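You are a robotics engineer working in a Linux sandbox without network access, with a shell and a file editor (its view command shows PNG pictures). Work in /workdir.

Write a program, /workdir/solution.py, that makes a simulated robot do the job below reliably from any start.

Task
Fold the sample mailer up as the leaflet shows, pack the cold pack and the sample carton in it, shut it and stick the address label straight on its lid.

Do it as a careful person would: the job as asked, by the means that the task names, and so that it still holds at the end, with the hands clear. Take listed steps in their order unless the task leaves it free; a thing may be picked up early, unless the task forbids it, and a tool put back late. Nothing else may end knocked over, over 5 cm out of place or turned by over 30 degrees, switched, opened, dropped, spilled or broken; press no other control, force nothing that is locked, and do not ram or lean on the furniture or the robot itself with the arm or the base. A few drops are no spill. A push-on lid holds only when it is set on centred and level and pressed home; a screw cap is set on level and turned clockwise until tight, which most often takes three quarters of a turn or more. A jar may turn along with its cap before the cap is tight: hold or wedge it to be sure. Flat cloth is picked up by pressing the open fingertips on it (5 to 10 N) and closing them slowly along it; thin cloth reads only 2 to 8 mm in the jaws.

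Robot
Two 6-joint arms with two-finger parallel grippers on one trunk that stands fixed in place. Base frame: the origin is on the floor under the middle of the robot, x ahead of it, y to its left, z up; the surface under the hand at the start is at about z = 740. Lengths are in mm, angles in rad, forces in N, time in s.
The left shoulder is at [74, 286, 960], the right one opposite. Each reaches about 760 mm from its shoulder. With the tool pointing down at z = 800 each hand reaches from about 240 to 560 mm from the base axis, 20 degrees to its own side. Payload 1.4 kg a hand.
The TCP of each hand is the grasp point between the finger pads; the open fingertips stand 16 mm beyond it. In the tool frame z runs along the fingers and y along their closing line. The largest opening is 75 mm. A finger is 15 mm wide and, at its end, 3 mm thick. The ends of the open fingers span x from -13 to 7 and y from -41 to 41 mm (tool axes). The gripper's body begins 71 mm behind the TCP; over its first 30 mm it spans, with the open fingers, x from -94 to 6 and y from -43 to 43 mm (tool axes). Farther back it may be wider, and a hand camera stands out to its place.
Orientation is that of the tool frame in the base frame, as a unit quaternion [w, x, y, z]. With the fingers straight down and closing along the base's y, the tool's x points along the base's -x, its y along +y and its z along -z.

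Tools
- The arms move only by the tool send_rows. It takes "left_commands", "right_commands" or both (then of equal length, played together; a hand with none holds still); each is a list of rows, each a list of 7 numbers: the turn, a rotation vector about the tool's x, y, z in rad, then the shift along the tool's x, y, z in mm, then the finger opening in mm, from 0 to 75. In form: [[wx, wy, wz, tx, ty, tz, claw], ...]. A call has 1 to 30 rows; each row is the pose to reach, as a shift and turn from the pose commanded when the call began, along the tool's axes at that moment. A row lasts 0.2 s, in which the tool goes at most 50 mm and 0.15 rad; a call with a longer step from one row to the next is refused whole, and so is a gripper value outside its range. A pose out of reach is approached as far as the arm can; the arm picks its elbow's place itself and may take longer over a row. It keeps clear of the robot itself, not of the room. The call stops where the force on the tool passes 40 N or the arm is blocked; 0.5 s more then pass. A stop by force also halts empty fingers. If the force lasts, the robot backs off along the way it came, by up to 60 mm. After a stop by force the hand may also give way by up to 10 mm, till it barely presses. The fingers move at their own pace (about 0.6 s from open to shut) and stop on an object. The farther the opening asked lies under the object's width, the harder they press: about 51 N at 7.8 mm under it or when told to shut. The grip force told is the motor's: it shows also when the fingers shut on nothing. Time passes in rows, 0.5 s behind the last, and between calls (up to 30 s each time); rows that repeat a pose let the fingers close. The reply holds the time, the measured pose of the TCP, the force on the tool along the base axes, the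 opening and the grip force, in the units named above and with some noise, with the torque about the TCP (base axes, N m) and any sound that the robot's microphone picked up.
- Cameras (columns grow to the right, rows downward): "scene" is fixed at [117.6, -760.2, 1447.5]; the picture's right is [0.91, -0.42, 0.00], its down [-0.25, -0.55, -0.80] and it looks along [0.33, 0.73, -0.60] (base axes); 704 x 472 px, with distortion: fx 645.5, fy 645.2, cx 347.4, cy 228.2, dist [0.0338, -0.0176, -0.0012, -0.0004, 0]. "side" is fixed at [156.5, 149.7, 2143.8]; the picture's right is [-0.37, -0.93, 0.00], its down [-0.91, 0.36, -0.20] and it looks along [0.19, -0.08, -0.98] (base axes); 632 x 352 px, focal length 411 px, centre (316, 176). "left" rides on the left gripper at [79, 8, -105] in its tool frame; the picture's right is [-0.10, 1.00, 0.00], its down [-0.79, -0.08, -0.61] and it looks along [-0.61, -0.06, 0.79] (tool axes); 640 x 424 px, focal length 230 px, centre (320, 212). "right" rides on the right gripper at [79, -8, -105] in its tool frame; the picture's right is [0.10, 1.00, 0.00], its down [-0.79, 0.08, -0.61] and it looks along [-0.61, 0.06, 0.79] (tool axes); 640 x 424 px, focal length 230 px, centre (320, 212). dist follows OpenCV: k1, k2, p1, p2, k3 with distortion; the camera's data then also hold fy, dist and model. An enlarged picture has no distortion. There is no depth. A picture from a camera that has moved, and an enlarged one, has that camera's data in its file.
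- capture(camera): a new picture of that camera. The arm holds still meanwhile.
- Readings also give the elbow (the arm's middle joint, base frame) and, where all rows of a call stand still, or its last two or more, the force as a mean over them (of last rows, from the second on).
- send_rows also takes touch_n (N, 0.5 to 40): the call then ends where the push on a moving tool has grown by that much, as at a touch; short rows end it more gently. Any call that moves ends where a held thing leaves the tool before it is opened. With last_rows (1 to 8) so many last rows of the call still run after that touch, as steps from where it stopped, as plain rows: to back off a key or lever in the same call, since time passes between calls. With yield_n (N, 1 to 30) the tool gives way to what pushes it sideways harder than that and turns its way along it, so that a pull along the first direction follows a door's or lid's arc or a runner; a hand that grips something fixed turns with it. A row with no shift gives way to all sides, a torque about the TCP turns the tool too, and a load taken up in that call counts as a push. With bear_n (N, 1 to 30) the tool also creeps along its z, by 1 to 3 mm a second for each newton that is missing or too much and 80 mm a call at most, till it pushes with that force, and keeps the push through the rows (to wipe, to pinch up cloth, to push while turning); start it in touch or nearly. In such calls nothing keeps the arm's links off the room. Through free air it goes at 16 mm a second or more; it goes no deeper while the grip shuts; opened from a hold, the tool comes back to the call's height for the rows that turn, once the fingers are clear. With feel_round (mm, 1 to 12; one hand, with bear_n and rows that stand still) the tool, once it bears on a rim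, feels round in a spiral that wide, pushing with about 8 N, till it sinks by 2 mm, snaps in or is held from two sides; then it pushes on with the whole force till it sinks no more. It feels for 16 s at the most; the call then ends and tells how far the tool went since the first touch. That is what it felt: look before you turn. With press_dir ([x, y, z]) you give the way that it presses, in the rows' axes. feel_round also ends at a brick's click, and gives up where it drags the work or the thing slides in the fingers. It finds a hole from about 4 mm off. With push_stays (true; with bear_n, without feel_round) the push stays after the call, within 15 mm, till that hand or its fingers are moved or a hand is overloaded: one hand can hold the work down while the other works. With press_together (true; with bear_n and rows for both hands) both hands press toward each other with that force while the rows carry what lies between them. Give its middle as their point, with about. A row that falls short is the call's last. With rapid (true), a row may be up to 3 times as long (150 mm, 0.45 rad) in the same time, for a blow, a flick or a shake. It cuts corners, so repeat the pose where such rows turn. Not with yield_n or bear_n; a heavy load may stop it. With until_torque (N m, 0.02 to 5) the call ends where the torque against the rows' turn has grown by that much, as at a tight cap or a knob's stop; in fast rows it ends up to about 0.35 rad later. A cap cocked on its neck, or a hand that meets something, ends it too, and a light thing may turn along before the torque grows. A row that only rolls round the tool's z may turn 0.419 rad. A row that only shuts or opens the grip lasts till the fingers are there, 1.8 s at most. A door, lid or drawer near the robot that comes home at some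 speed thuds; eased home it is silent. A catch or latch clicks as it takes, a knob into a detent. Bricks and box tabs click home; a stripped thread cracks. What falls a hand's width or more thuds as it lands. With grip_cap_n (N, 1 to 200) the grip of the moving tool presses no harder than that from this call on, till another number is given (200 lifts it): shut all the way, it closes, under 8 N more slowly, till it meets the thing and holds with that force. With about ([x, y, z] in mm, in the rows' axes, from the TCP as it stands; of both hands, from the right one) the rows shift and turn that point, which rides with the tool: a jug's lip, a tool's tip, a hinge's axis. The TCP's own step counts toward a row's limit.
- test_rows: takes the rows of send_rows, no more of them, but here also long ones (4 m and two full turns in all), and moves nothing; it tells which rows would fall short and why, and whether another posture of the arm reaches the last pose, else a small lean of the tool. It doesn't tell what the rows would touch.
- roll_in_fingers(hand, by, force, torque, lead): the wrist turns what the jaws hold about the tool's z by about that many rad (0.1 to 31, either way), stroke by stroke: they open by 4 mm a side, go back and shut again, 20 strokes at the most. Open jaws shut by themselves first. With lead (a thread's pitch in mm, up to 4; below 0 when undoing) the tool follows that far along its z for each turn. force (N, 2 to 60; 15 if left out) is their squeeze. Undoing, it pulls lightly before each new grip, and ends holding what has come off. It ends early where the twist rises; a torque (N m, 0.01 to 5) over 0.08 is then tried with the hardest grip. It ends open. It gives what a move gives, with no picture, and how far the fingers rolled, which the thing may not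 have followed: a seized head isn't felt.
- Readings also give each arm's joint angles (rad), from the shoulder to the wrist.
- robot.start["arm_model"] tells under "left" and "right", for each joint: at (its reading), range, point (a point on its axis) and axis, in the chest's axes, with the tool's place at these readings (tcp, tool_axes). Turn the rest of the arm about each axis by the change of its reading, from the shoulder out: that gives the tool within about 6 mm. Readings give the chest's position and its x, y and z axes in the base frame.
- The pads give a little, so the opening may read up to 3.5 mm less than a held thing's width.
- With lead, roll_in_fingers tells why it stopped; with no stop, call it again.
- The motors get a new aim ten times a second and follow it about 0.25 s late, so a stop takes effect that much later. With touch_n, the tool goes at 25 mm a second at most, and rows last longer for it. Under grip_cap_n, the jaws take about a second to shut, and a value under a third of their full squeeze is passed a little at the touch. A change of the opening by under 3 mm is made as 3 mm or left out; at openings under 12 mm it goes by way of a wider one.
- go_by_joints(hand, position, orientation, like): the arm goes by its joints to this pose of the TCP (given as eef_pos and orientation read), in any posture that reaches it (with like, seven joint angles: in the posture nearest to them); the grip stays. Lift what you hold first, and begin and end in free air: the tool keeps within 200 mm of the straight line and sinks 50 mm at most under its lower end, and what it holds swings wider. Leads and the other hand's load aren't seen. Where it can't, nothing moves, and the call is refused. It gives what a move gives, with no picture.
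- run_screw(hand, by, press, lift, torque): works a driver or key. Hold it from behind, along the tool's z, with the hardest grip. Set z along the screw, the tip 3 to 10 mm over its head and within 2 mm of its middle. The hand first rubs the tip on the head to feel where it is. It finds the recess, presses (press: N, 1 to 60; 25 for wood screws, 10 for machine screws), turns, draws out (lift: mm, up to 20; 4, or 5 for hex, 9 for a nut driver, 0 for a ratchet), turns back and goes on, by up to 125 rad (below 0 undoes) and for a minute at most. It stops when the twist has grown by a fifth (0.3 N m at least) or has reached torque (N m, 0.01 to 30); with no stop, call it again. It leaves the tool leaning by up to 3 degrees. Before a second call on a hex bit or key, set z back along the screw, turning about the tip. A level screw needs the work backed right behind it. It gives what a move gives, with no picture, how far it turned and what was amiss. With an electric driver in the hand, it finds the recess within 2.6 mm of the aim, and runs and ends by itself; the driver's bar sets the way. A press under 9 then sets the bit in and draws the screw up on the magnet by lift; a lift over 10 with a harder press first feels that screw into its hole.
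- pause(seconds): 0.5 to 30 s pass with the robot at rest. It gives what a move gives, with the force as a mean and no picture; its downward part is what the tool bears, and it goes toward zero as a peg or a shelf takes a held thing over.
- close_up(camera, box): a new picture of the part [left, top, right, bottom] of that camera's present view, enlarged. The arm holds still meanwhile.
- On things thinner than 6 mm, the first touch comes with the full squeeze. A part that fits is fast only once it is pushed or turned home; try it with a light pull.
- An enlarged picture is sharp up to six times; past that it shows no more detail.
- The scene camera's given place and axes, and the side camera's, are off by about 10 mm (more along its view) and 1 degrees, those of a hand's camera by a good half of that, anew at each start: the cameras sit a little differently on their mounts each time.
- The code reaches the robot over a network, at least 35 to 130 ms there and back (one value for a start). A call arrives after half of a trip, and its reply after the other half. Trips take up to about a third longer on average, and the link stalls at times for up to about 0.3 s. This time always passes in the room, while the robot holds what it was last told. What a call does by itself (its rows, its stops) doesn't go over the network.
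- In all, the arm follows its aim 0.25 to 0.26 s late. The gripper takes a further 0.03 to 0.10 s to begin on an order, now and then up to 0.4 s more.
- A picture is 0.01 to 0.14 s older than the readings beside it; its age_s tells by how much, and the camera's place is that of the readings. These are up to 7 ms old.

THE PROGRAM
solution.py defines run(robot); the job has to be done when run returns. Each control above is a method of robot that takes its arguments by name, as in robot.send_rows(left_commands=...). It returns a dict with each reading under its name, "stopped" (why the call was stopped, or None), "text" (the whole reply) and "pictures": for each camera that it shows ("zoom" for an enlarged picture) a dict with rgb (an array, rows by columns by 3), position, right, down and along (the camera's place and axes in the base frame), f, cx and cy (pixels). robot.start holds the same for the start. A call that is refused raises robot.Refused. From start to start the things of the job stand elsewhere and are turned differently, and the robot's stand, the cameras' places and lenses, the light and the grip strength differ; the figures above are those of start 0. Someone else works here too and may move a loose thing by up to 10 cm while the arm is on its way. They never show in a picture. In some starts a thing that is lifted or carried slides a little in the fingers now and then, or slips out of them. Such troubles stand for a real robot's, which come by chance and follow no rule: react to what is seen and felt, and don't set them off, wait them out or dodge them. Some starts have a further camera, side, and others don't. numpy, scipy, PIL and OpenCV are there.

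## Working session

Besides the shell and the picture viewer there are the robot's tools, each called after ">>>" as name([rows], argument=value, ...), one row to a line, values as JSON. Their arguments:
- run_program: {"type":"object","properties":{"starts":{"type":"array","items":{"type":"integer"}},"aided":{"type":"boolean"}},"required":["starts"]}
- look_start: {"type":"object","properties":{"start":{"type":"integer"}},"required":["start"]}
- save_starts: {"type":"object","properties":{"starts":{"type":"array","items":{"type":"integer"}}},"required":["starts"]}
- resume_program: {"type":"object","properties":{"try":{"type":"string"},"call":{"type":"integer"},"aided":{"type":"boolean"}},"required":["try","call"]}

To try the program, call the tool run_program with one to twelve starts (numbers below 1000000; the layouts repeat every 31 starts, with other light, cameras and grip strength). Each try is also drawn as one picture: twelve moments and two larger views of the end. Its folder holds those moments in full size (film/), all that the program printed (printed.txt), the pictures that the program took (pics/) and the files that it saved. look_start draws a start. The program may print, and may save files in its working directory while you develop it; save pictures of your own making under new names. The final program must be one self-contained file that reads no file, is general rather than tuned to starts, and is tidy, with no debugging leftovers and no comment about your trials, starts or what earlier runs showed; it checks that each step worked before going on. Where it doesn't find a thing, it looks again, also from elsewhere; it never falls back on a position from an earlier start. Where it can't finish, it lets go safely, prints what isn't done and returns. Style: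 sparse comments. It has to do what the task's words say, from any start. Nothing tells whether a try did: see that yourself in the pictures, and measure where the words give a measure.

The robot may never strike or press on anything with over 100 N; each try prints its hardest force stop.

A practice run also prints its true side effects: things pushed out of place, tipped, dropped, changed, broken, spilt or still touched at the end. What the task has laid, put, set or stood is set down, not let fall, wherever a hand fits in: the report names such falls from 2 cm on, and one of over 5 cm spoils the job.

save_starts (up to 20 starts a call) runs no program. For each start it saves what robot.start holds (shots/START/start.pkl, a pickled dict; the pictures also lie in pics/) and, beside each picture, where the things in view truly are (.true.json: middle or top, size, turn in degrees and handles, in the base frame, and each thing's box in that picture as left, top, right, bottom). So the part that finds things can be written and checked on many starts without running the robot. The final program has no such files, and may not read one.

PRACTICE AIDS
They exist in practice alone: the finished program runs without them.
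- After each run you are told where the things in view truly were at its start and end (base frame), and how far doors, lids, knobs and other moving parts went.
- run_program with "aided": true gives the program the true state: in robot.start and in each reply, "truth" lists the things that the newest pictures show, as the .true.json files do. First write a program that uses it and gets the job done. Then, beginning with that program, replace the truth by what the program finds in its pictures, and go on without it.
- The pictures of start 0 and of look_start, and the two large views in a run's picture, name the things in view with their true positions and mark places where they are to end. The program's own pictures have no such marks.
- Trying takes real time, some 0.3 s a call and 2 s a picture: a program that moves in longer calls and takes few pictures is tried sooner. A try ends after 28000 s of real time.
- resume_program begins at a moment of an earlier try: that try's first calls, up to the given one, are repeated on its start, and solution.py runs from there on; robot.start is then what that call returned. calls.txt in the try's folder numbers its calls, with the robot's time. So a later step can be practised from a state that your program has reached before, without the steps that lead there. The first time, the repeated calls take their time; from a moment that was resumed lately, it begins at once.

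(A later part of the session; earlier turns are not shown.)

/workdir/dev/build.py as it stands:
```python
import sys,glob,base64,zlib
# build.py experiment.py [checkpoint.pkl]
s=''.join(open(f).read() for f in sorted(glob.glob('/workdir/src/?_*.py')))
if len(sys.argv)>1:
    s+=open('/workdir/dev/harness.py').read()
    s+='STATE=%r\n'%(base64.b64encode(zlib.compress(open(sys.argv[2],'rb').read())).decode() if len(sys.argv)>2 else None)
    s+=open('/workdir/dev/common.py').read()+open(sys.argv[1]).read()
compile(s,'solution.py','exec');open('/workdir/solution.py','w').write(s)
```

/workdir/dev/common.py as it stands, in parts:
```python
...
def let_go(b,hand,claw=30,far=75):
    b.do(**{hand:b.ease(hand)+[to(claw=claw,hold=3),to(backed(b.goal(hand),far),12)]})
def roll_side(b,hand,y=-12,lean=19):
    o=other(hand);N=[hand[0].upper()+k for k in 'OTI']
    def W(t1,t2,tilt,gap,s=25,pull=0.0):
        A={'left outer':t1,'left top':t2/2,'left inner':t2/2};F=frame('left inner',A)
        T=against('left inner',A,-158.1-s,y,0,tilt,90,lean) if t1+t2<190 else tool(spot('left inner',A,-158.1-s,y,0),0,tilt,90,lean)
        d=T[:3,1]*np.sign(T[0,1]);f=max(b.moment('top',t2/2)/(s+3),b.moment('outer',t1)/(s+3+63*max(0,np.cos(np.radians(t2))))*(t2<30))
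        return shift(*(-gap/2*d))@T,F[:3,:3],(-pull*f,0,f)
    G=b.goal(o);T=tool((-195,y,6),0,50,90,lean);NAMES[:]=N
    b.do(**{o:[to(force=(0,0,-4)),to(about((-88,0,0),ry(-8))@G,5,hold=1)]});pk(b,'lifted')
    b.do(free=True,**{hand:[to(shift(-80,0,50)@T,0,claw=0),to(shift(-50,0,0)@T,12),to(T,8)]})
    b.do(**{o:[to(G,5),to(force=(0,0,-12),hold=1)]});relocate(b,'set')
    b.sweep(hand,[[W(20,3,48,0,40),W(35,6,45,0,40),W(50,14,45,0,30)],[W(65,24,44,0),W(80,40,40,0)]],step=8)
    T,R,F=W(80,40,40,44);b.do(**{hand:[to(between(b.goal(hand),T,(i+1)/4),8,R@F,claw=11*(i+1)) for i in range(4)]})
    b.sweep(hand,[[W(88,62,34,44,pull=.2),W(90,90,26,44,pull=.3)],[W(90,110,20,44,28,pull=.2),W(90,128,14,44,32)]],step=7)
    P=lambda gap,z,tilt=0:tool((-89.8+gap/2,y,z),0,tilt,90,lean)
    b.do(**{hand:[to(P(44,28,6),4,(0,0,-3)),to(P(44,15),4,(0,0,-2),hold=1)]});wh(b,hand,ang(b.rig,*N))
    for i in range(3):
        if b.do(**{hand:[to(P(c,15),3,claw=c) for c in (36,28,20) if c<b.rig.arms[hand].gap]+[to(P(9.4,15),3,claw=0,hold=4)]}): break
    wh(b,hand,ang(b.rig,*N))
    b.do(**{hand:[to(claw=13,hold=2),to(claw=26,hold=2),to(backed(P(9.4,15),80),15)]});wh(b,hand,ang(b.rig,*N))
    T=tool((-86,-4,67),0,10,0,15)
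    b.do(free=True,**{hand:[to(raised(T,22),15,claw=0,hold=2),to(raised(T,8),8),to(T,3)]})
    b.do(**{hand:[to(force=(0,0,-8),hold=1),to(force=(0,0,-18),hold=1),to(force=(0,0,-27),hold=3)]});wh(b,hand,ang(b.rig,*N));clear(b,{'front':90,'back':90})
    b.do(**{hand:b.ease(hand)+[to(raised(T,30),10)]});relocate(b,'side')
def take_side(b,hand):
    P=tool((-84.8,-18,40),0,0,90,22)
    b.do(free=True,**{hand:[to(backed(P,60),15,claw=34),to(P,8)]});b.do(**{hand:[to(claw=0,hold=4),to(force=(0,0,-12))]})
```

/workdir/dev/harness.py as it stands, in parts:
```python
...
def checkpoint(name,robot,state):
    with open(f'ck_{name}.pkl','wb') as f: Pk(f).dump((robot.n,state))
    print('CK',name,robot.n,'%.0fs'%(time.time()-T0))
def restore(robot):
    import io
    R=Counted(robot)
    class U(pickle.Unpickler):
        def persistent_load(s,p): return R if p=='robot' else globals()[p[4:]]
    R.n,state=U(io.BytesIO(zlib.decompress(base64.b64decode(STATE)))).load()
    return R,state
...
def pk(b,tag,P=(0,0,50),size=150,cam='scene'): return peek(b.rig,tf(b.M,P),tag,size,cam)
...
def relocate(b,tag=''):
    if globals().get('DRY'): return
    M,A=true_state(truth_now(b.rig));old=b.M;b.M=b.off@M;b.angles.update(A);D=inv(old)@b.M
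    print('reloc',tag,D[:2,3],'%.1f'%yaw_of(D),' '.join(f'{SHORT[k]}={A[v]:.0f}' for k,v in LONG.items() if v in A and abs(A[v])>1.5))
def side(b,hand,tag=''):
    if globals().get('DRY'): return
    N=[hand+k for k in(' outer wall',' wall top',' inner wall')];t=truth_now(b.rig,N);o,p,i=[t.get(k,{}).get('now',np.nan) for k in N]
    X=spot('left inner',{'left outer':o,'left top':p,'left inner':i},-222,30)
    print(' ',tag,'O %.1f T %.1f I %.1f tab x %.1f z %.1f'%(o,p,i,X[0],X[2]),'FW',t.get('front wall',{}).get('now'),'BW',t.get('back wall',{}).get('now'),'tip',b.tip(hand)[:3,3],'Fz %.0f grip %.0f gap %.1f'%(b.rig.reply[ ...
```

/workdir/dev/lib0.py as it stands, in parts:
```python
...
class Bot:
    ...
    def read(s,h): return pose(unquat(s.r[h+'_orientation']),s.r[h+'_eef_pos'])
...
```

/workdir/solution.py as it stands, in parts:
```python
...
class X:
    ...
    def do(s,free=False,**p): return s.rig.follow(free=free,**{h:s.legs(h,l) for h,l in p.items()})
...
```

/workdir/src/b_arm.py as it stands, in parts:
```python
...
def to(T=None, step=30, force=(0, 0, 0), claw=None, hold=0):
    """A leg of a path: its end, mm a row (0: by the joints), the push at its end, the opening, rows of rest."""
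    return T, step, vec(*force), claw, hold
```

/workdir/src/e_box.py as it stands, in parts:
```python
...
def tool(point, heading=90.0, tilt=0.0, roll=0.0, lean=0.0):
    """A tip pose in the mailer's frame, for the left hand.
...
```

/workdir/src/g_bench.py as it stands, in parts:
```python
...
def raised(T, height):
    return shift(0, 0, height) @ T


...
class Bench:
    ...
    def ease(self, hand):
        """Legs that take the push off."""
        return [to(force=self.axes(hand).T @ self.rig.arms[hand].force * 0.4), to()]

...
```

>>> resume_program(try="052_start16", call=240, aided=true)

```text
start 16: the program ran to its end; ended at 415 s after 14 calls; force stops 0; side effects: parcel is still touched; parcel right front ear is still touched; parcel right back ear is still touched; parcel right side is still touched; picture: runs/054_start16/film.png
truly, at the start (base frame, mm): sample mailer middle [441.0, 112.0, 741.0], turned -89.0 degrees; cold pack middle [543.0, 429.0, 749.0], turned 109.0 degrees; sample mailer inside top [445.0, 112.0, 743.0], turned -89.0 degrees; sample carton middle [361.0, 412.0, 749.0], turned 177.0 degrees; address label middle [485.0, -301.0, 816.0], turned -54.0 degrees; sample mailer right front ear middle [355.0, -1.0, 741.0], turned to -0.0 degrees (shut 90.0, open 0.0); sample mailer left front ear middle [349.0, 221.0, 741.0], turned to -0.0 degrees (shut 90.0, open 0.0); sample mailer left inner wall middle [437.0, 301.0, 741.0], turned to 0.0 degrees (shut 90.0, open 0.0); sample mailer left wall top middle [437.0, 267.0, 741.0], turned to 0.0 degrees (shut 90.0, open 0.0); sample mailer left outer wall middle [438.0, 232.0, 741.0], turned to -0.0 degrees (shut 90.0, open 0.0); sample mailer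 front wall middle [351.0, 110.0, 741.0], turned to 0.0 degrees (shut 90.0, open 0.0); sample mailer right wall top middle [445.0, -43.0, 741.0], turned to 0.0 degrees (shut 90.0, open 0.0); sample mailer right outer wall middle [444.0, -8.0, 741.0], turned to -0.0 degrees (shut 90.0, open 0.0); sample mailer right inner wall middle [446.0, -77.0, 741.0], turned to 0.0 degrees (shut 90.0, open 0.0); sample mailer left back ear middle [528.0, 225.0, 741.0], turned to 0.0 degrees (shut 90.0, open 0.0); sample mailer right back ear middle [533.0, 3.0, 741.0], turned to 0.0 degrees (shut 90.0, open 0.0)
truly, at the end (base frame, mm): sample mailer middle [394.0, 98.0, 741.0], turned -91.0 degrees; cold pack middle [543.0, 429.0, 749.0], turned 109.0 degrees; sample mailer inside top [398.0, 98.0, 743.0], turned -91.0 degrees; sample carton middle [361.0, 412.0, 749.0], turned 177.0 degrees; address label middle [485.0, -301.0, 816.0], turned -54.0 degrees; sample mailer right back ear middle [426.0, 11.0, 772.0], turned to 87.9 degrees (shut 90.0, open 0.0); sample mailer right outer wall middle [392.0, -22.0, 742.0], turned to 0.0 degrees (shut 90.0, open 0.0); sample mailer right front ear middle [358.0, 12.0, 773.0], turned to 87.5 degrees (shut 90.0, open 0.0); sample mailer left wall top middle [394.0, 183.0, 805.0], turned to 80.5 degrees (shut 90.0, open 0.0); sample mailer right wall top middle [392.0, -57.0, 742.0], turned to 0.8 degrees (shut 90.0, open 0.0); sample mailer left inner wall middle [394.0, 179.0, 775.0], turned to 98.7 degrees (shut 90.0, open 0.0); sample mailer left outer wall middle [395.0, 186.0, 773.0], turned to 89.6 degrees (shut 90.0, open 0.0); sample mailer right inner wall middle [392.0, -91.0, 742.0], turned to 0.5 degrees (shut 90.0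, open 0.0); sample mailer back wall middle [453.0, 97.0, 773.0], turned to 89.6 degrees (shut 90.0, open 0.0); sample mailer front wall middle [333.0, 98.0, 773.0], turned to 86.4 degrees (shut 90.0, open 0.0); sample mailer left lid wing middle [456.0, 197.0, 863.0], turned to -0.7 degrees (shut 90.0, open 0.0)
truly, parts that move: sample mailer right front ear turns from 90 (shut) to 0 (open) degrees: -0 at the start, -0 to 87.5 on the way, 87.5 at the end; sample mailer left front ear turns from 90 (shut) to 0 (open) degrees: -0 at the start, -0 to -0 on the way, -0 at the end; sample mailer left inner wall turns from 90 (shut) to 0 (open) degrees: 0 at the start, 0 to 109 on the way, 98.7 at the end; sample mailer left wall top turns from 90 (shut) to 0 (open) degrees: 0 at the start, 0 to 80.6 on the way, 80.5 at the end; sample mailer left outer wall turns from 90 (shut) to 0 (open) degrees: -0 at the start, -0 to 90 on the way, 89.6 at the end; sample mailer front wall turns from 90 (shut) to 0 (open) degrees: 0 at the start, 0 to 86.5 on the way, 86.4 at the end; sample mailer right wall top turns from 90 (shut) to 0 (open) degrees: 0 at the start, 0 to 0.8 on the way, 0.8 at the end; sample mailer right outer wall turns from 90 (shut) to 0 (open) degrees: -0 at the start, -0 to -0 on the way, 0 at the end
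  start O 89.8 T 69.4 I 109.0 tab x -80.2 z 3.1 FW 86.5 BW 89.6 tip [-84.3  -3.1  97.8] Fz -1 grip 38 gap 0.0
  shut O 90.0 T 76.8 I 103.5 tab x -82.0 z 2.2 FW 86.4 BW 89.5 tip [-84.5 -12.2  21.6] Fz 2 grip 55 gap 8.6
  eased O 89.9 T 77.0 I 103.3 tab x -82.0 z 2.2 FW 86.4 BW 89.5 tip [-84.2 -11.5  21.7] Fz 2 grip 10 gap 9.4
  [247] ['heard: click, click']
  down8 O 89.8 T 80.2 I 100.1 tab x -81.9 z 1.8 FW 86.4 BW 89.5 tip [-85.  -13.   16.8] Fz 9 grip 6 gap 9.4
  down14 O 89.7 T 80.5 I 99.8 tab x -81.9 z 1.8 FW 86.4 BW 89.5 tip [-85.  -14.9   5.9] Fz 9 grip 6 gap 9.4
  down18 O 89.9 T 80.6 I 99.7 tab x -81.9 z 1.8 FW 86.4 BW 89.5 tip [-85.7 -15.7   1.9] Fz 16 grip 6 gap 9.4
  off O 89.6 T 80.5 I 98.7 tab x -80.7 z 1.8 FW 86.4 BW 89.6 tip [-84.2 -35.8  92.4] Fz -1 grip 0 gap 25.7
CK left 254 43s
```

```bash
cd /workdir && python3 - <<'EOF'
s=open('dev/common.py').read()
a=s.index("    b.do(**{hand:[to(P(44,28,6),4,(0,0,-3)),to(P(44,15)");e=s.index('def take_side')
s=s[:a]+'''    b.do(**{hand:[to(P(44,28,6),4,(0,0,-3)),to(P(44,18),4,(0,0,-2),hold=1)]});side(b,hand,'deep')
    for i in range(3):
        if b.do(**{hand:[to(P(c,18),3,claw=c) for c in (36,28,20) if c<b.rig.arms[hand].gap]+[to(P(9.4,18),3,claw=0,hold=4)]}): break
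    return seat(b,hand,y,lean)
def seat(b,hand,y=-12,lean=19):
    P=lambda z:tool((-85.1,y,z),0,0,90,lean)
    for i in range(4):
        side(b,hand,'shut')
        b.do(options={'grip_cap_n':7},**{hand:[to(claw=0,hold=7)]});heard=b.rig.reply.get('heard','')
        b.do(**{hand:[to(P(12),2,(0,0,-12),hold=1),to(P(6),2,(0,0,-14),hold=2)]});heard+=b.rig.reply.get('heard','');side(b,hand,'dragged')
        if 'click' in heard or globals().get('DRY'): break
        b.do(options={'grip_cap_n':200},**{hand:[to(force=(0,0,-3)),to(claw=17,hold=3),to(P(22),4,hold=1)]});side(b,hand,'open')
        b.do(**{hand:[to(claw=0,hold=5)]})
    b.do(options={'grip_cap_n':200},**{hand:[to(force=(0,0,-10),claw=0,hold=4)]})
def press_top(b,hand):
    T=tool((-82.5,-2,67),0,0,0,12)
    b.do(free=True,**{hand:[to(raised(T,20),15,claw=0),to(raised(T,8),8),to(T,3)]})
    b.do(**{hand:[to(force=(0,0,-8)),to(force=(0,0,-18)),to(force=(0,0,-25),hold=3)]});side(b,hand,'press')
    b.do(**{hand:b.ease(hand)+[to(raised(T,30),10),to(tool((-200,-30,150),0,10,60,10),30)]});side(b,hand,'off')
'''
open('dev/common.py','w').write(s)
EOF
cat > dev/e33.py <<'EOF'
def run(robot):
    robot,(rig,b)=restore(robot)
    roll_side(b,'left');checkpoint('left',robot,(rig,b))
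    let_go(b,'right',24,110);relocate(b,'swapped');checkpoint('swap',robot,(rig,b))
    roll_side(b,'right');let_go(b,'right');b.do(right=[to(tool((-200,-30,150),0,10,60,10),30)]);let_go(b,'left');relocate(b,'free')
    press_top(b,'left');press_top(b,'right');relocate(b,'pressed');pk(b,'box');checkpoint('box',robot,(rig,b))
EOF
python3 dev/build.py dev/e33.py runs/052_start16/ck_ears.pkl && python3 dev/dry.py
```

```text
dry run done; rows 368
```

>>> resume_program(try="052_start16", call=213, aided=true)

```text
start 16: the program ran to its end; ended at 459 s after 64 calls; force stops 0; side effects: none; picture: runs/055_start16/film.png
truly, at the start (base frame, mm): sample mailer middle [441.0, 112.0, 741.0], turned -89.0 degrees; cold pack middle [543.0, 429.0, 749.0], turned 109.0 degrees; sample mailer inside top [445.0, 112.0, 743.0], turned -89.0 degrees; sample carton middle [361.0, 412.0, 749.0], turned 177.0 degrees; address label middle [485.0, -301.0, 816.0], turned -54.0 degrees; sample mailer right front ear middle [355.0, -1.0, 741.0], turned to -0.0 degrees (shut 90.0, open 0.0); sample mailer left front ear middle [349.0, 221.0, 741.0], turned to -0.0 degrees (shut 90.0, open 0.0); sample mailer left inner wall middle [437.0, 301.0, 741.0], turned to 0.0 degrees (shut 90.0, open 0.0); sample mailer left wall top middle [437.0, 267.0, 741.0], turned to 0.0 degrees (shut 90.0, open 0.0); sample mailer left outer wall middle [438.0, 232.0, 741.0], turned to -0.0 degrees (shut 90.0, open 0.0); sample mailer front wall middle [351.0, 110.0, 741.0], turned to 0.0 degrees (shut 90.0, open 0.0); sample mailer right wall top middle [445.0, -43.0, 741.0], turned to 0.0 degrees (shut 90.0, open 0.0); sample mailer right outer wall middle [444.0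, -8.0, 741.0], turned to -0.0 degrees (shut 90.0, open 0.0); sample mailer right inner wall middle [446.0, -77.0, 741.0], turned to 0.0 degrees (shut 90.0, open 0.0); sample mailer left back ear middle [528.0, 225.0, 741.0], turned to 0.0 degrees (shut 90.0, open 0.0); sample mailer right back ear middle [533.0, 3.0, 741.0], turned to 0.0 degrees (shut 90.0, open 0.0)
truly, at the end (base frame, mm): sample mailer middle [396.0, 99.0, 742.0], turned -89.0 degrees; cold pack middle [543.0, 429.0, 749.0], turned 109.0 degrees; sample mailer inside top [400.0, 99.0, 743.0], turned -89.0 degrees; sample carton middle [361.0, 412.0, 749.0], turned 177.0 degrees; address label middle [485.0, -301.0, 816.0], turned -54.0 degrees; sample mailer right lid wing middle [460.0, 0.0, 863.0], turned to -1.4 degrees (shut 90.0, open 0.0); sample mailer left lid wing middle [456.0, 201.0, 863.0], turned to -0.7 degrees (shut 90.0, open 0.0); sample mailer right wall top middle [398.0, 14.0, 804.0], turned to 94.9 degrees (shut 90.0, open 0.0); sample mailer left wall top middle [395.0, 185.0, 805.0], turned to 89.7 degrees (shut 90.0, open 0.0); sample mailer right outer wall middle [398.0, 11.0, 773.0], turned to 89.6 degrees (shut 90.0, open 0.0); sample mailer right front ear middle [365.0, 14.0, 772.0], turned to 89.5 degrees (shut 90.0, open 0.0); sample mailer left front ear middle [362.0, 184.0, 772.0], turned to 89.5 degrees (shut 90.0, open 0.0); sample mailer left outer wall middle [395.0, 188.0, 773.0], turned to 89.6 degrees (shut 90.0, open 0.0); sample mailer left inner wall middle [395.0, 181.0, 774.0], turned to 89.7 degrees (shut 90.0, open 0.0); sample mailer right back ear middle [431.0, 15.0, 772.0], turned to 89.5 degrees (shut 90.0, open 0.0); sample mailer left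 back ear middle [428.0, 185.0, 772.0], turned to 89.5 degrees (shut 90.0, open 0.0)
truly, parts that move: sample mailer right front ear turns from 90 (shut) to 0 (open) degrees: -0 at the start, -0 to 90.3 on the way, 89.5 at the end; sample mailer left front ear turns from 90 (shut) to 0 (open) degrees: -0 at the start, -0 to 172 on the way, 89.5 at the end; sample mailer left inner wall turns from 90 (shut) to 0 (open) degrees: 0 at the start, 0 to 111.2 on the way, 89.7 at the end; sample mailer left wall top turns from 90 (shut) to 0 (open) degrees: 0 at the start, 0 to 99.6 on the way, 89.7 at the end; sample mailer left outer wall turns from 90 (shut) to 0 (open) degrees: -0 at the start, -0 to 90.4 on the way, 89.6 at the end; sample mailer front wall turns from 90 (shut) to 0 (open) degrees: 0 at the start, 0 to 89.3 on the way, 89.3 at the end; sample mailer right wall top turns from 90 (shut) to 0 (open) degrees: 0 at the start, 0 to 99.6 on the way, 94.9 at the end; sample mailer right outer wall turns from 90 (shut) to 0 (open) degrees: -0 at the start, -0.8 to 90.4 on the way, 89.6 at the end
, 8) FW=87 BW=89 LFE=91 RFE=89 RBE=89 LO=0 LT=1 LI=1 RO=8 RT=1 RI=-0
reloc set [-3.7  5.6] -1.2 FW=87 BW=90 LFE=91 LO=13 LT=7 LI=6 RFE=88 RBE=88
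  at [-150.  -12.   80.] lag [ 1. -1.  1.] F [0. 0. 1.] LO=50 LT=8 LI=6
  at [-89. -12.  94.] lag [-1.  2. -2.] F [ 0.3 -0.   1.8] LO=90 LT=5 LI=4
  at [-78. -12.  64.] lag [-5.  2. -2.] F [-0.9  0.   3.1] LO=90 LT=68 LI=11
  at [-77. -12.  44.] lag [0. 1. 2.] F [-0.7  0.2  3.4] LO=90 LT=100 LI=18
  deep O 90.4 T 99.4 I 43.7 tab x -43.1 z 12.0 FW 86.6 BW None tip [-66.8 -14.5  18.3] Fz 4 grip 1 gap 44.1
  shut O 90.0 T 68.8 I 111.2 tab x -82.0 z 3.1 FW 86.6 BW None tip [-84.3 -14.8  18.5] Fz 0 grip 55 gap 8.6
  [233] ['heard: click, click']
  dragged O 89.7 T 81.8 I 98.5 tab x -81.9 z 1.6 FW 86.6 BW None tip [-84.5 -16.5   2.1] Fz 16 grip 5 gap 9.4
CK left 235 127s
reloc swapped [0.6 0.1] -0.1 FW=87 BW=90 LFE=90 LBE=90 LO=90 LT=82 LI=99 RFE=88 RBE=86
CK swap 237 136s
lifted ([396.0, 100.0, 753.0], -90.0, 7) FW=87 BW=90 LFE=90 RFE=88 LBE=90 RBE=85 LO=90 LT=82 LI=99 RO=-0 RT=1
reloc set [-3.6  1.2] 1.0 FW=87 BW=90 LFE=90 LBE=90 LO=90 LT=82 LI=99 RFE=88 RO=10 RT=6 RI=5
  at [-150.  -12.   80.] lag [ 1. -0. -1.] F [0. 0. 1.] RO=50 RT=7 RI=6
  at [-89. -12.  94.] lag [-2.  2. -1.] F [0.2 0.  1.7] RO=90 RT=4 RI=4
  at [-78. -12.  64.] lag [-7.  2. -4.] F [-0.9  0.   3.1] RO=90 RT=78 RI=10
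  at [-77. -12.  44.] lag [0. 0. 1.] F [-0.7  0.   3.2] RO=90 RT=100 RI=20
  deep O 90.4 T 99.4 I 44.0 tab x -43.4 z 11.8 FW 86.6 BW None tip [-67.5 -11.7  18.4] Fz 3 grip 0 gap 44.5
  shut O 90.0 T 69.8 I 110.3 tab x -82.0 z 3.0 FW 86.6 BW None tip [-85.  -10.9  19.4] Fz -1 grip 46 gap 8.6
  [257] ['heard: click, click']
  dragged O 89.7 T 81.6 I 98.7 tab x -81.9 z 1.7 FW 87.5 BW None tip [-85.6 -14.    0.9] Fz 17 grip 5 gap 9.4
reloc free [1.  1.1] 0.1 FW=89 BW=90 LFE=90 LBE=90 LO=90 LT=82 LI=97 RT=81
  press O 89.7 T 90.8 I 89.6 tab x -81.9 z 0.6 FW 89.3 BW 89.6 tip [-81.8  -6.2  59.7] Fz 25 grip 37 gap 0.0
  off O 89.6 T 89.7 I 89.7 tab x -80.8 z 0.7 FW None BW None tip [-200.7  -31.1  148.7] Fz -2 grip 37 gap 0.0
  press O 89.6 T 94.9 I 85.5 tab x -82.0 z 0.1 FW 89.3 BW 89.6 tip [-79.1  -4.   58. ] Fz 25 grip 37 gap 0.0
  off O 89.6 T 94.9 I 85.5 tab x -82.0 z 0.1 FW None BW None tip [-199.1  -26.6  153.9] Fz 0 grip 37 gap 0.0
reloc pressed [0.8 0.3] 0.2 LFE=90 LO=90 LT=90 LI=90 RFE=90 RBE=90 RO=90 RT=95 RI=86
box ([396.0, 99.0, 742.0], -89.0, 0) LFE=90 RFE=90 RBE=90 LO=90 LT=90 LI=90 RO=90 RT=95 RI=86 LW=-1 RW=-1
CK box 277 244s
```

```bash
cd /workdir && ls src dev && cat src/a_geom.py src/b_arm.py
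```

```text
dev:
beam.py
bot0.py
build.py
cal16.pkl
calfit.py
calfit2.py
chk.py
common.py
dry.py
e1.py
e10.py
e11.py
e12.py
e13.py
e14.py
e15.py
e16.py
e17.py
e18.py
e19.py
e2.py
e20.py
e21.py
e22.py
e23.py
e24.py
e25.py
e26.py
e27.py
e28.py
e29.py
e3.py
e30.py
e31.py
e32.py
e33.py
e34.py
e4.py
e5.py
e6.py
e7.py
e8.py
e9.py
fr.py
harness.py
kin.py
kin0.py
lay.py
lib0.py
mont.py
opt.py
outline.py
rect.py
t_find.py
t_push.py
tri.py
vis0.py

src:
a_geom.py
b_arm.py
c_vis.py
d_cal.py
e_box.py
f_room.py
g_bench.py
"""Folds the sample mailer, packs it, shuts it and sticks the address label on its lid."""
import cv2
import numpy as np
from scipy.optimize import least_squares
from scipy.spatial.transform import Rotation

HANDS = ("left", "right")
SIDE = {"left": 1, "right": -1}
TABLE = 740.0
CARD = 2.7


class Trouble(Exception):
    """A step that could not be done."""


# ---------------------------------------------------------------- geometry

def vec(*v):
    return np.array(v, float)


def unit(v):
    return np.asarray(v, float) / np.linalg.norm(v)


def rot(v):
    return cv2.Rodrigues(np.asarray(v, float))[0]


def rotvec(R):
    return Rotation.from_matrix(R).as_rotvec()


def rx(deg):
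    return rot([np.radians(deg), 0, 0])


def ry(deg):
    return rot([0, np.radians(deg), 0])


def rz(deg):
    return rot([0, 0, np.radians(deg)])


def pose(R=np.eye(3), p=(0, 0, 0)):
    T = np.eye(4)
    T[:3, :3], T[:3, 3] = R, p
    return T


def shift(*p):
    return pose(p=p)


def twist(v):
    return pose(rot(v[:3]), v[3:6])


def inv(T):
    return pose(T[:3, :3].T, -T[:3, :3].T @ T[:3, 3])


def tf(T, X):
    return np.asarray(X, float) @ T[:3, :3].T + T[:3, 3]


def flat(x, y, yaw, z=TABLE):
    return pose(rz(yaw), (x, y, z))


def yaw_of(T):
    return np.degrees(np.arctan2(T[1, 0], T[0, 0]))


def wrap(deg, period=360):
    return (deg + period / 2) % period - period / 2


def between(A, B, s):
    return pose(A[:3, :3] @ rot(s * rotvec(A[:3, :3].T @ B[:3, :3])), A[:3, 3] + s * (B[:3, 3] - A[:3, 3]))


def apart(A, B):
    return np.linalg.norm(B[:3, 3] - A[:3, 3]), np.linalg.norm(rotvec(A[:3, :3].T @ B[:3, :3]))


def line(A, B, step, turn=0.11):
    d, a = apart(A, B)
    n = max(1, int(np.ceil(max(d / step, a / turn))))
    return [between(A, B, (i + 1) / n) for i in range(n)]


# ---------------------------------------------------------------- arm kinematics
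# Poses are those of the tip frame: tool axes, origin between the ends of the fingers.

LOW = vec(-2.583, -1.536, 0.035, -1.536, 0.035, -2.059)
HIGH = vec(3.019, 2.059, 3.054, 1.536, 3.107, 2.059)
Q0 = vec(0, 0, np.pi / 2, np.pi / 2, np.pi / 2, 0)
JOINTS = np.array([[0, 0, 0], [20, 0, 0], [20, 0, 264], [265, 0, 324], [265, 0, 250], [265, 0, 214.7]], float)
MASSES = ((1, 1.47, (20, 0, 132)), (2, 0.98, (140, 0, 318)), (3, 0.47, (295, 0, 272)),
          (4, 0.40, (265, 0, 245)), (5, 0.65, (265, 0, 170)))
DOWN = np.diag([-1.0, 1.0, -1.0])
TIP = shift(0, 0, 16)
STIFFNESS = vec(80, 80, 80, 10, 10, 10)


def shoulder(hand):
    return vec(60, 300 * SIDE[hand], 960)


def links(hand, q):
    """The links' displacements from the reference posture, and the joints' points and axes."""
    s = SIDE[hand]
    axes = np.array([[0, 0, -s], [0, 1, 0], [0, 1, 0], [0, 1, 0], [s, 0, 0], [0, 0, s]], float)
    T, frames, points, dirs = pose(p=shoulder(hand)), [], [], []
    for P, axis, angle in zip(JOINTS, axes, q - Q0):
        points.append(tf(T, P))
        dirs.append(T[:3, :3] @ axis)
        R = rot(axis * angle)
        T = T @ pose(R, P - R @ P)
        frames.append(T)
    return frames, np.array(points), np.array(dirs)


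def forward(hand, q):
    return links(hand, q)[0][-1] @ pose(DOWN, (221, 0, 67.7))


def inverse(hand, T):
    s, R = SIDE[hand], T[:3, :3]
    W = T[:3, 3] - 44 * R[:, 0] - 182.3 * R[:, 2] - shoulder(hand)
    azimuth = np.arctan2(W[1], W[0])
    L = rot([0, 0, -azimuth]) @ R @ DOWN
    pitch, lean, roll = np.arctan2(L[0, 2], L[2, 2]), -np.arcsin(np.clip(L[1, 2], -1, 1)), np.arctan2(L[1, 0], L[1, 1])
    r, z = np.hypot(W[0], W[1]) - 20 + 74 * np.sin(pitch), W[2] + 74 * np.cos(pitch)
    upper, lower = 264, np.hypot(245, 60)
    cosine = (r * r + z * z - upper ** 2 - lower ** 2) / (2 * upper * lower)
    if abs(cosine) > 1:
        return None
    bend = np.arccos(cosine)
    q2 = np.arctan2(r, z) - np.arctan2(lower * np.sin(bend), upper + lower * np.cos(bend))
    q3 = bend - np.arctan2(245, 60)
    return vec(-s * azimuth, q2, q3, pitch - q2 - q3, s * lean, s * roll) + Q0


def margin(hand, T):
    """How far, in rad, the joints stay from their ends (and the elbow from straight) at this pose."""
    q = inverse(hand, T)
    return -1.0 if q is None else min((q - LOW).min(), (HIGH - q).min(), q[2] - 0.45)


def swing(hand, A, B):
    """The poses from A to B with all joints turning evenly."""
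    a, b = inverse(hand, A), inverse(hand, B)
    if a is None or b is None:
        raise Trouble(f"the {hand} hand does not reach {B[:3, 3].round()}")
    n = int(max(abs(b - a).max() / 0.11, apart(A, B)[0] / 40)) + 1
    return [forward(hand, a + (b - a) * (i + 1) / n) for i in range(n)]


def gravity(hand, q):
    frames, points, dirs = links(hand, q)
    torque = np.zeros(6)
    for k, mass, centre in MASSES:
        arm = tf(frames[k], centre) - points[:k + 1]
        torque[:k + 1] += 9.81e-3 * mass * (arm[:, 0] * dirs[:k + 1, 1] - arm[:, 1] * dirs[:k + 1, 0])
    return torque


def jacobian(hand, q):
    """Metres of tip travel per rad, one row a joint."""
    frames, points, dirs = links(hand, q)
    return np.cross(dirs, tf(frames[-1], (221, 0, 67.7)) - points) / 1000


def camera_mount(hand):
    s = SIDE[hand]
    z = unit([-0.6103, -0.0593 * s, 0.79])
    x = vec(-0.0973 * s, 0.9953, 0)
    x = unit(x - z * (x @ z))
    return pose(np.stack([x, np.cross(z, x), z], 1) @ rx(0.08), (79.1, 7.6 * s, -121.1))


# ---------------------------------------------------------------- motion

FLEX = np.radians([0, 0.05, 0.1, 0.38, 0.6, 0])
LASH = np.radians([0.175, 0.11, 0.03, 0.095, 0.125, 0.12])


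class Arm:
    """One arm: its calibration, and commands that lead the joints by their friction."""

    def __init__(self, hand):
        self.hand = hand
        self.offsets = np.zeros(6)
        self.base = np.eye(4)
        self.mount = camera_mount(hand)
        self.friction = np.ones(6)
        self.bias = vec(0, -4, 2, 0, 0, 0) / 1000
        self.sense = np.zeros(6)
        self.claw = 75.0
        self.q = self.aim = self.command = self.goal = None
        self.force = np.zeros(3)
        self.gap = 75.0

    def band(self, q):
        return self.friction * vec(7, 3 + 2.2 * abs(gravity(self.hand, q)[1]), 13, 15, 14.5, 15.5) / 1000

    def error(self, q, sense):
        return self.offsets + FLEX * gravity(self.hand, q) - LASH * sense

    def true(self, q=None):
        q = self.q if q is None else q
        return self.base @ forward(self.hand, q + self.error(q, self.sense))

    def solve(self, T):
        q = inverse(self.hand, inv(self.base) @ T)
        if q is None:
            raise Trouble(f"the {self.hand} hand does not reach {T[:3, 3].round()}")
        return q - self.error(q, 0)

    def lead(self, T, force):
        """The joint command that brings the tip to T and makes it push with the force."""
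        q = self.solve(T)
        step = q + LASH * self.sense - self.aim
        self.sense = np.where(step * self.sense < -0.0015, -self.sense, np.where(self.sense == 0, np.sign(step), self.sense))
        q = q + LASH * self.sense
        self.aim = np.where((q - self.aim) * self.sense > 0, q, self.aim)
        self.goal, self.force = T, force
        push = jacobian(self.hand, q) @ force / STIFFNESS
        return np.clip(q + self.band(q) * self.sense + self.bias + push, LOW + 0.005, HIGH - 0.005)

    def shortfall(self):
        """The force that would still be needed to bring the tip to its goal."""
        J = jacobian(self.hand, self.q)
        give = 1000 * J.T @ (J / STIFFNESS[:, None])
        return np.linalg.solve(give + 1.5 * np.eye(3), (self.goal - self.true())[:3, 3])

    def learn(self, travel):
        """Refines the friction of the joints that have just run freely."""
        lag = self.command - self.q
        wrong = lag - self.band(self.q) * self.sense - self.bias
        ran = (travel * self.sense > 0.02) & (abs(wrong) < 0.02)
        self.friction += np.where(ran, 0.15 * wrong * self.sense * self.friction / self.band(self.q), 0)
        self.bias += np.where(ran, 0.15 * wrong, 0)


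class Rig:
    """Both arms and the cameras."""

    def __init__(self, robot):
        self.robot = robot
        self.arms = {hand: Arm(hand) for hand in HANDS}
        self.take(robot.start)
        for hand, arm in self.arms.items():
            arm.aim = arm.command = arm.q
            arm.goal = arm.true()

    def take(self, reply):
        self.reply = reply
        for hand, arm in self.arms.items():
            arm.q = np.delete(reply[hand + "_joint angles"], 2)
            arm.gap = reply[hand + "_finger_gap"]

    def tip(self, hand):
        return self.arms[hand].true()

    def jump(self, hand, T):
        """Goes by the joints; this also tells the commanded pose anew."""
        arm = self.arms[hand]
        q = arm.solve(T)
        tcp = forward(hand, q) @ inv(TIP)
        self.take(self.robot.go_by_joints(
            hand=hand, position=tcp[:3, 3].tolist(), like=np.insert(q, 2, 0).tolist(),
            orientation=np.roll(Rotation.from_matrix(tcp[:3, :3]).as_quat(), 1).tolist()))
        arm.command, arm.aim, arm.goal, arm.force = q, arm.q, T, np.zeros(3)
        arm.sense = np.sign(q - arm.q)

    def send(self, commands, **options):
        """Plays joint commands, each with an opening, as rows of both hands together."""
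        count = max(len(c) for c in commands.values())
        last = {hand: (self.arms[hand].command, self.arms[hand].claw) for hand in commands}
        steps = []
        for i in range(count):
            now = {hand: c[min(i, len(c) - 1)] for hand, c in commands.items()}
            spans = [apart(forward(h, last[h][0]) @ inv(TIP), forward(h, now[h][0]) @ inv(TIP)) for h in now]
            n = int(max(max(d / 46, a / 0.138) for d, a in spans)) + 1
            for k in range(1, n + 1):
                steps.append({h: (last[h][0] + (now[h][0] - last[h][0]) * k / n, now[h][1]) for h in now})
            last = now
        for i in range(0, len(steps), 30):
            chunk, rows = steps[i:i + 30], {}
            for hand in commands:
                origin = TIP @ inv(forward(hand, self.arms[hand].command))
                moves = [(origin @ forward(hand, s[hand][0]) @ inv(TIP), s[hand][1]) for s in chunk]
                rows[hand + "_commands"] = [[*rotvec(D[:3, :3]).tolist(), *D[:3, 3].tolist(), float(c)] for D, c in moves]
            self.take(self.robot.send_rows(**rows, **options))
            for hand in commands:
                self.arms[hand].command, self.arms[hand].claw = chunk[-1][hand]
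            if self.reply["stopped"]:
                print("stopped:", self.reply["stopped"])
                for hand in commands:
                    arm = self.arms[hand]
                    arm.command, arm.aim, arm.goal = arm.q, arm.q, arm.true()
                return False
        return True

    def follow(self, free=False, brace=None, **paths):
        """Moves each named hand through its legs, given as made by to(); the hand named as brace pushes back."""
        options = paths.pop("options", {})
        commands, travel, pushes = {}, {}, []
        for hand, legs in paths.items():
            arm, rows, claw = self.arms[hand], [], self.arms[hand].claw
            arm.aim = arm.q if free else arm.aim
            for T, step, force, opening, hold in legs:
                T = arm.goal if T is None else T
                claw = claw if opening is None else opening
                begin = arm.force
                poses = line(arm.goal, T, step, min(0.11, 0.02 + 0.006 * step)) if step else swing(hand, arm.goal, T)
                poses = poses if len(poses) > 1 or np.linalg.norm(force - begin) < 4 else poses * 2
                for i, P in enumerate(poses):
                    rows.append((arm.lead(P, begin + (force - begin) * (i + 1) / len(poses)), claw))
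                    pushes.append(arm.force)
                rows += rows[-1:] * hold
                pushes += pushes[-1:] * hold
            commands[hand] = rows
            travel[hand] = rows[-1][0] - rows[max(0, len(rows) - 4)][0]
        if brace:
            arm = self.arms[brace]
            commands[brace] = [(arm.lead(arm.goal, vec(*(-0.55 * push[:2]), arm.force[2])), arm.claw) for push in pushes]
        done = self.send(commands, **options)
        if done and free:
            for hand in paths:
                self.arms[hand].learn(travel[hand])
        return done

    def settle(self, *hands, within=1.0, tries=3):
        """Takes out what is left of the error in free air."""
        for _ in range(tries):
            commands = {}
            for hand in hands:
                arm = self.arms[hand]
                if np.linalg.norm(arm.true()[:3, 3] - arm.goal[:3, 3]) < within:
                    continue
                left = arm.solve(arm.goal) + LASH * arm.sense - arm.q
                turn = (left * arm.sense < 0) & (abs(left) > 0.002)
                arm.sense = np.where(turn, -arm.sense, arm.sense)
                arm.aim = arm.solve(arm.goal) + LASH * arm.sense
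                turned = arm.aim + 0.9 * arm.band(arm.q) * arm.sense + arm.bias
                commands[hand] = [(np.where(turn, turned, arm.command + np.clip(left, -0.02, 0.02)), arm.claw)] * 2
            if not commands or not self.send(commands):
                break

    def look(self, camera, box=None):
        reply = self.robot.close_up(camera=camera, box=box) if box else self.robot.capture(camera=camera)
        return View(reply["pictures"]["zoom" if box else camera], camera, self.arms.get(camera))


def to(T=None, step=30, force=(0, 0, 0), claw=None, hold=0):
    """A leg of a path: its end, mm a row (0: by the joints), the push at its end, the opening, rows of rest."""
    return T, step, vec(*force), claw, hold
```

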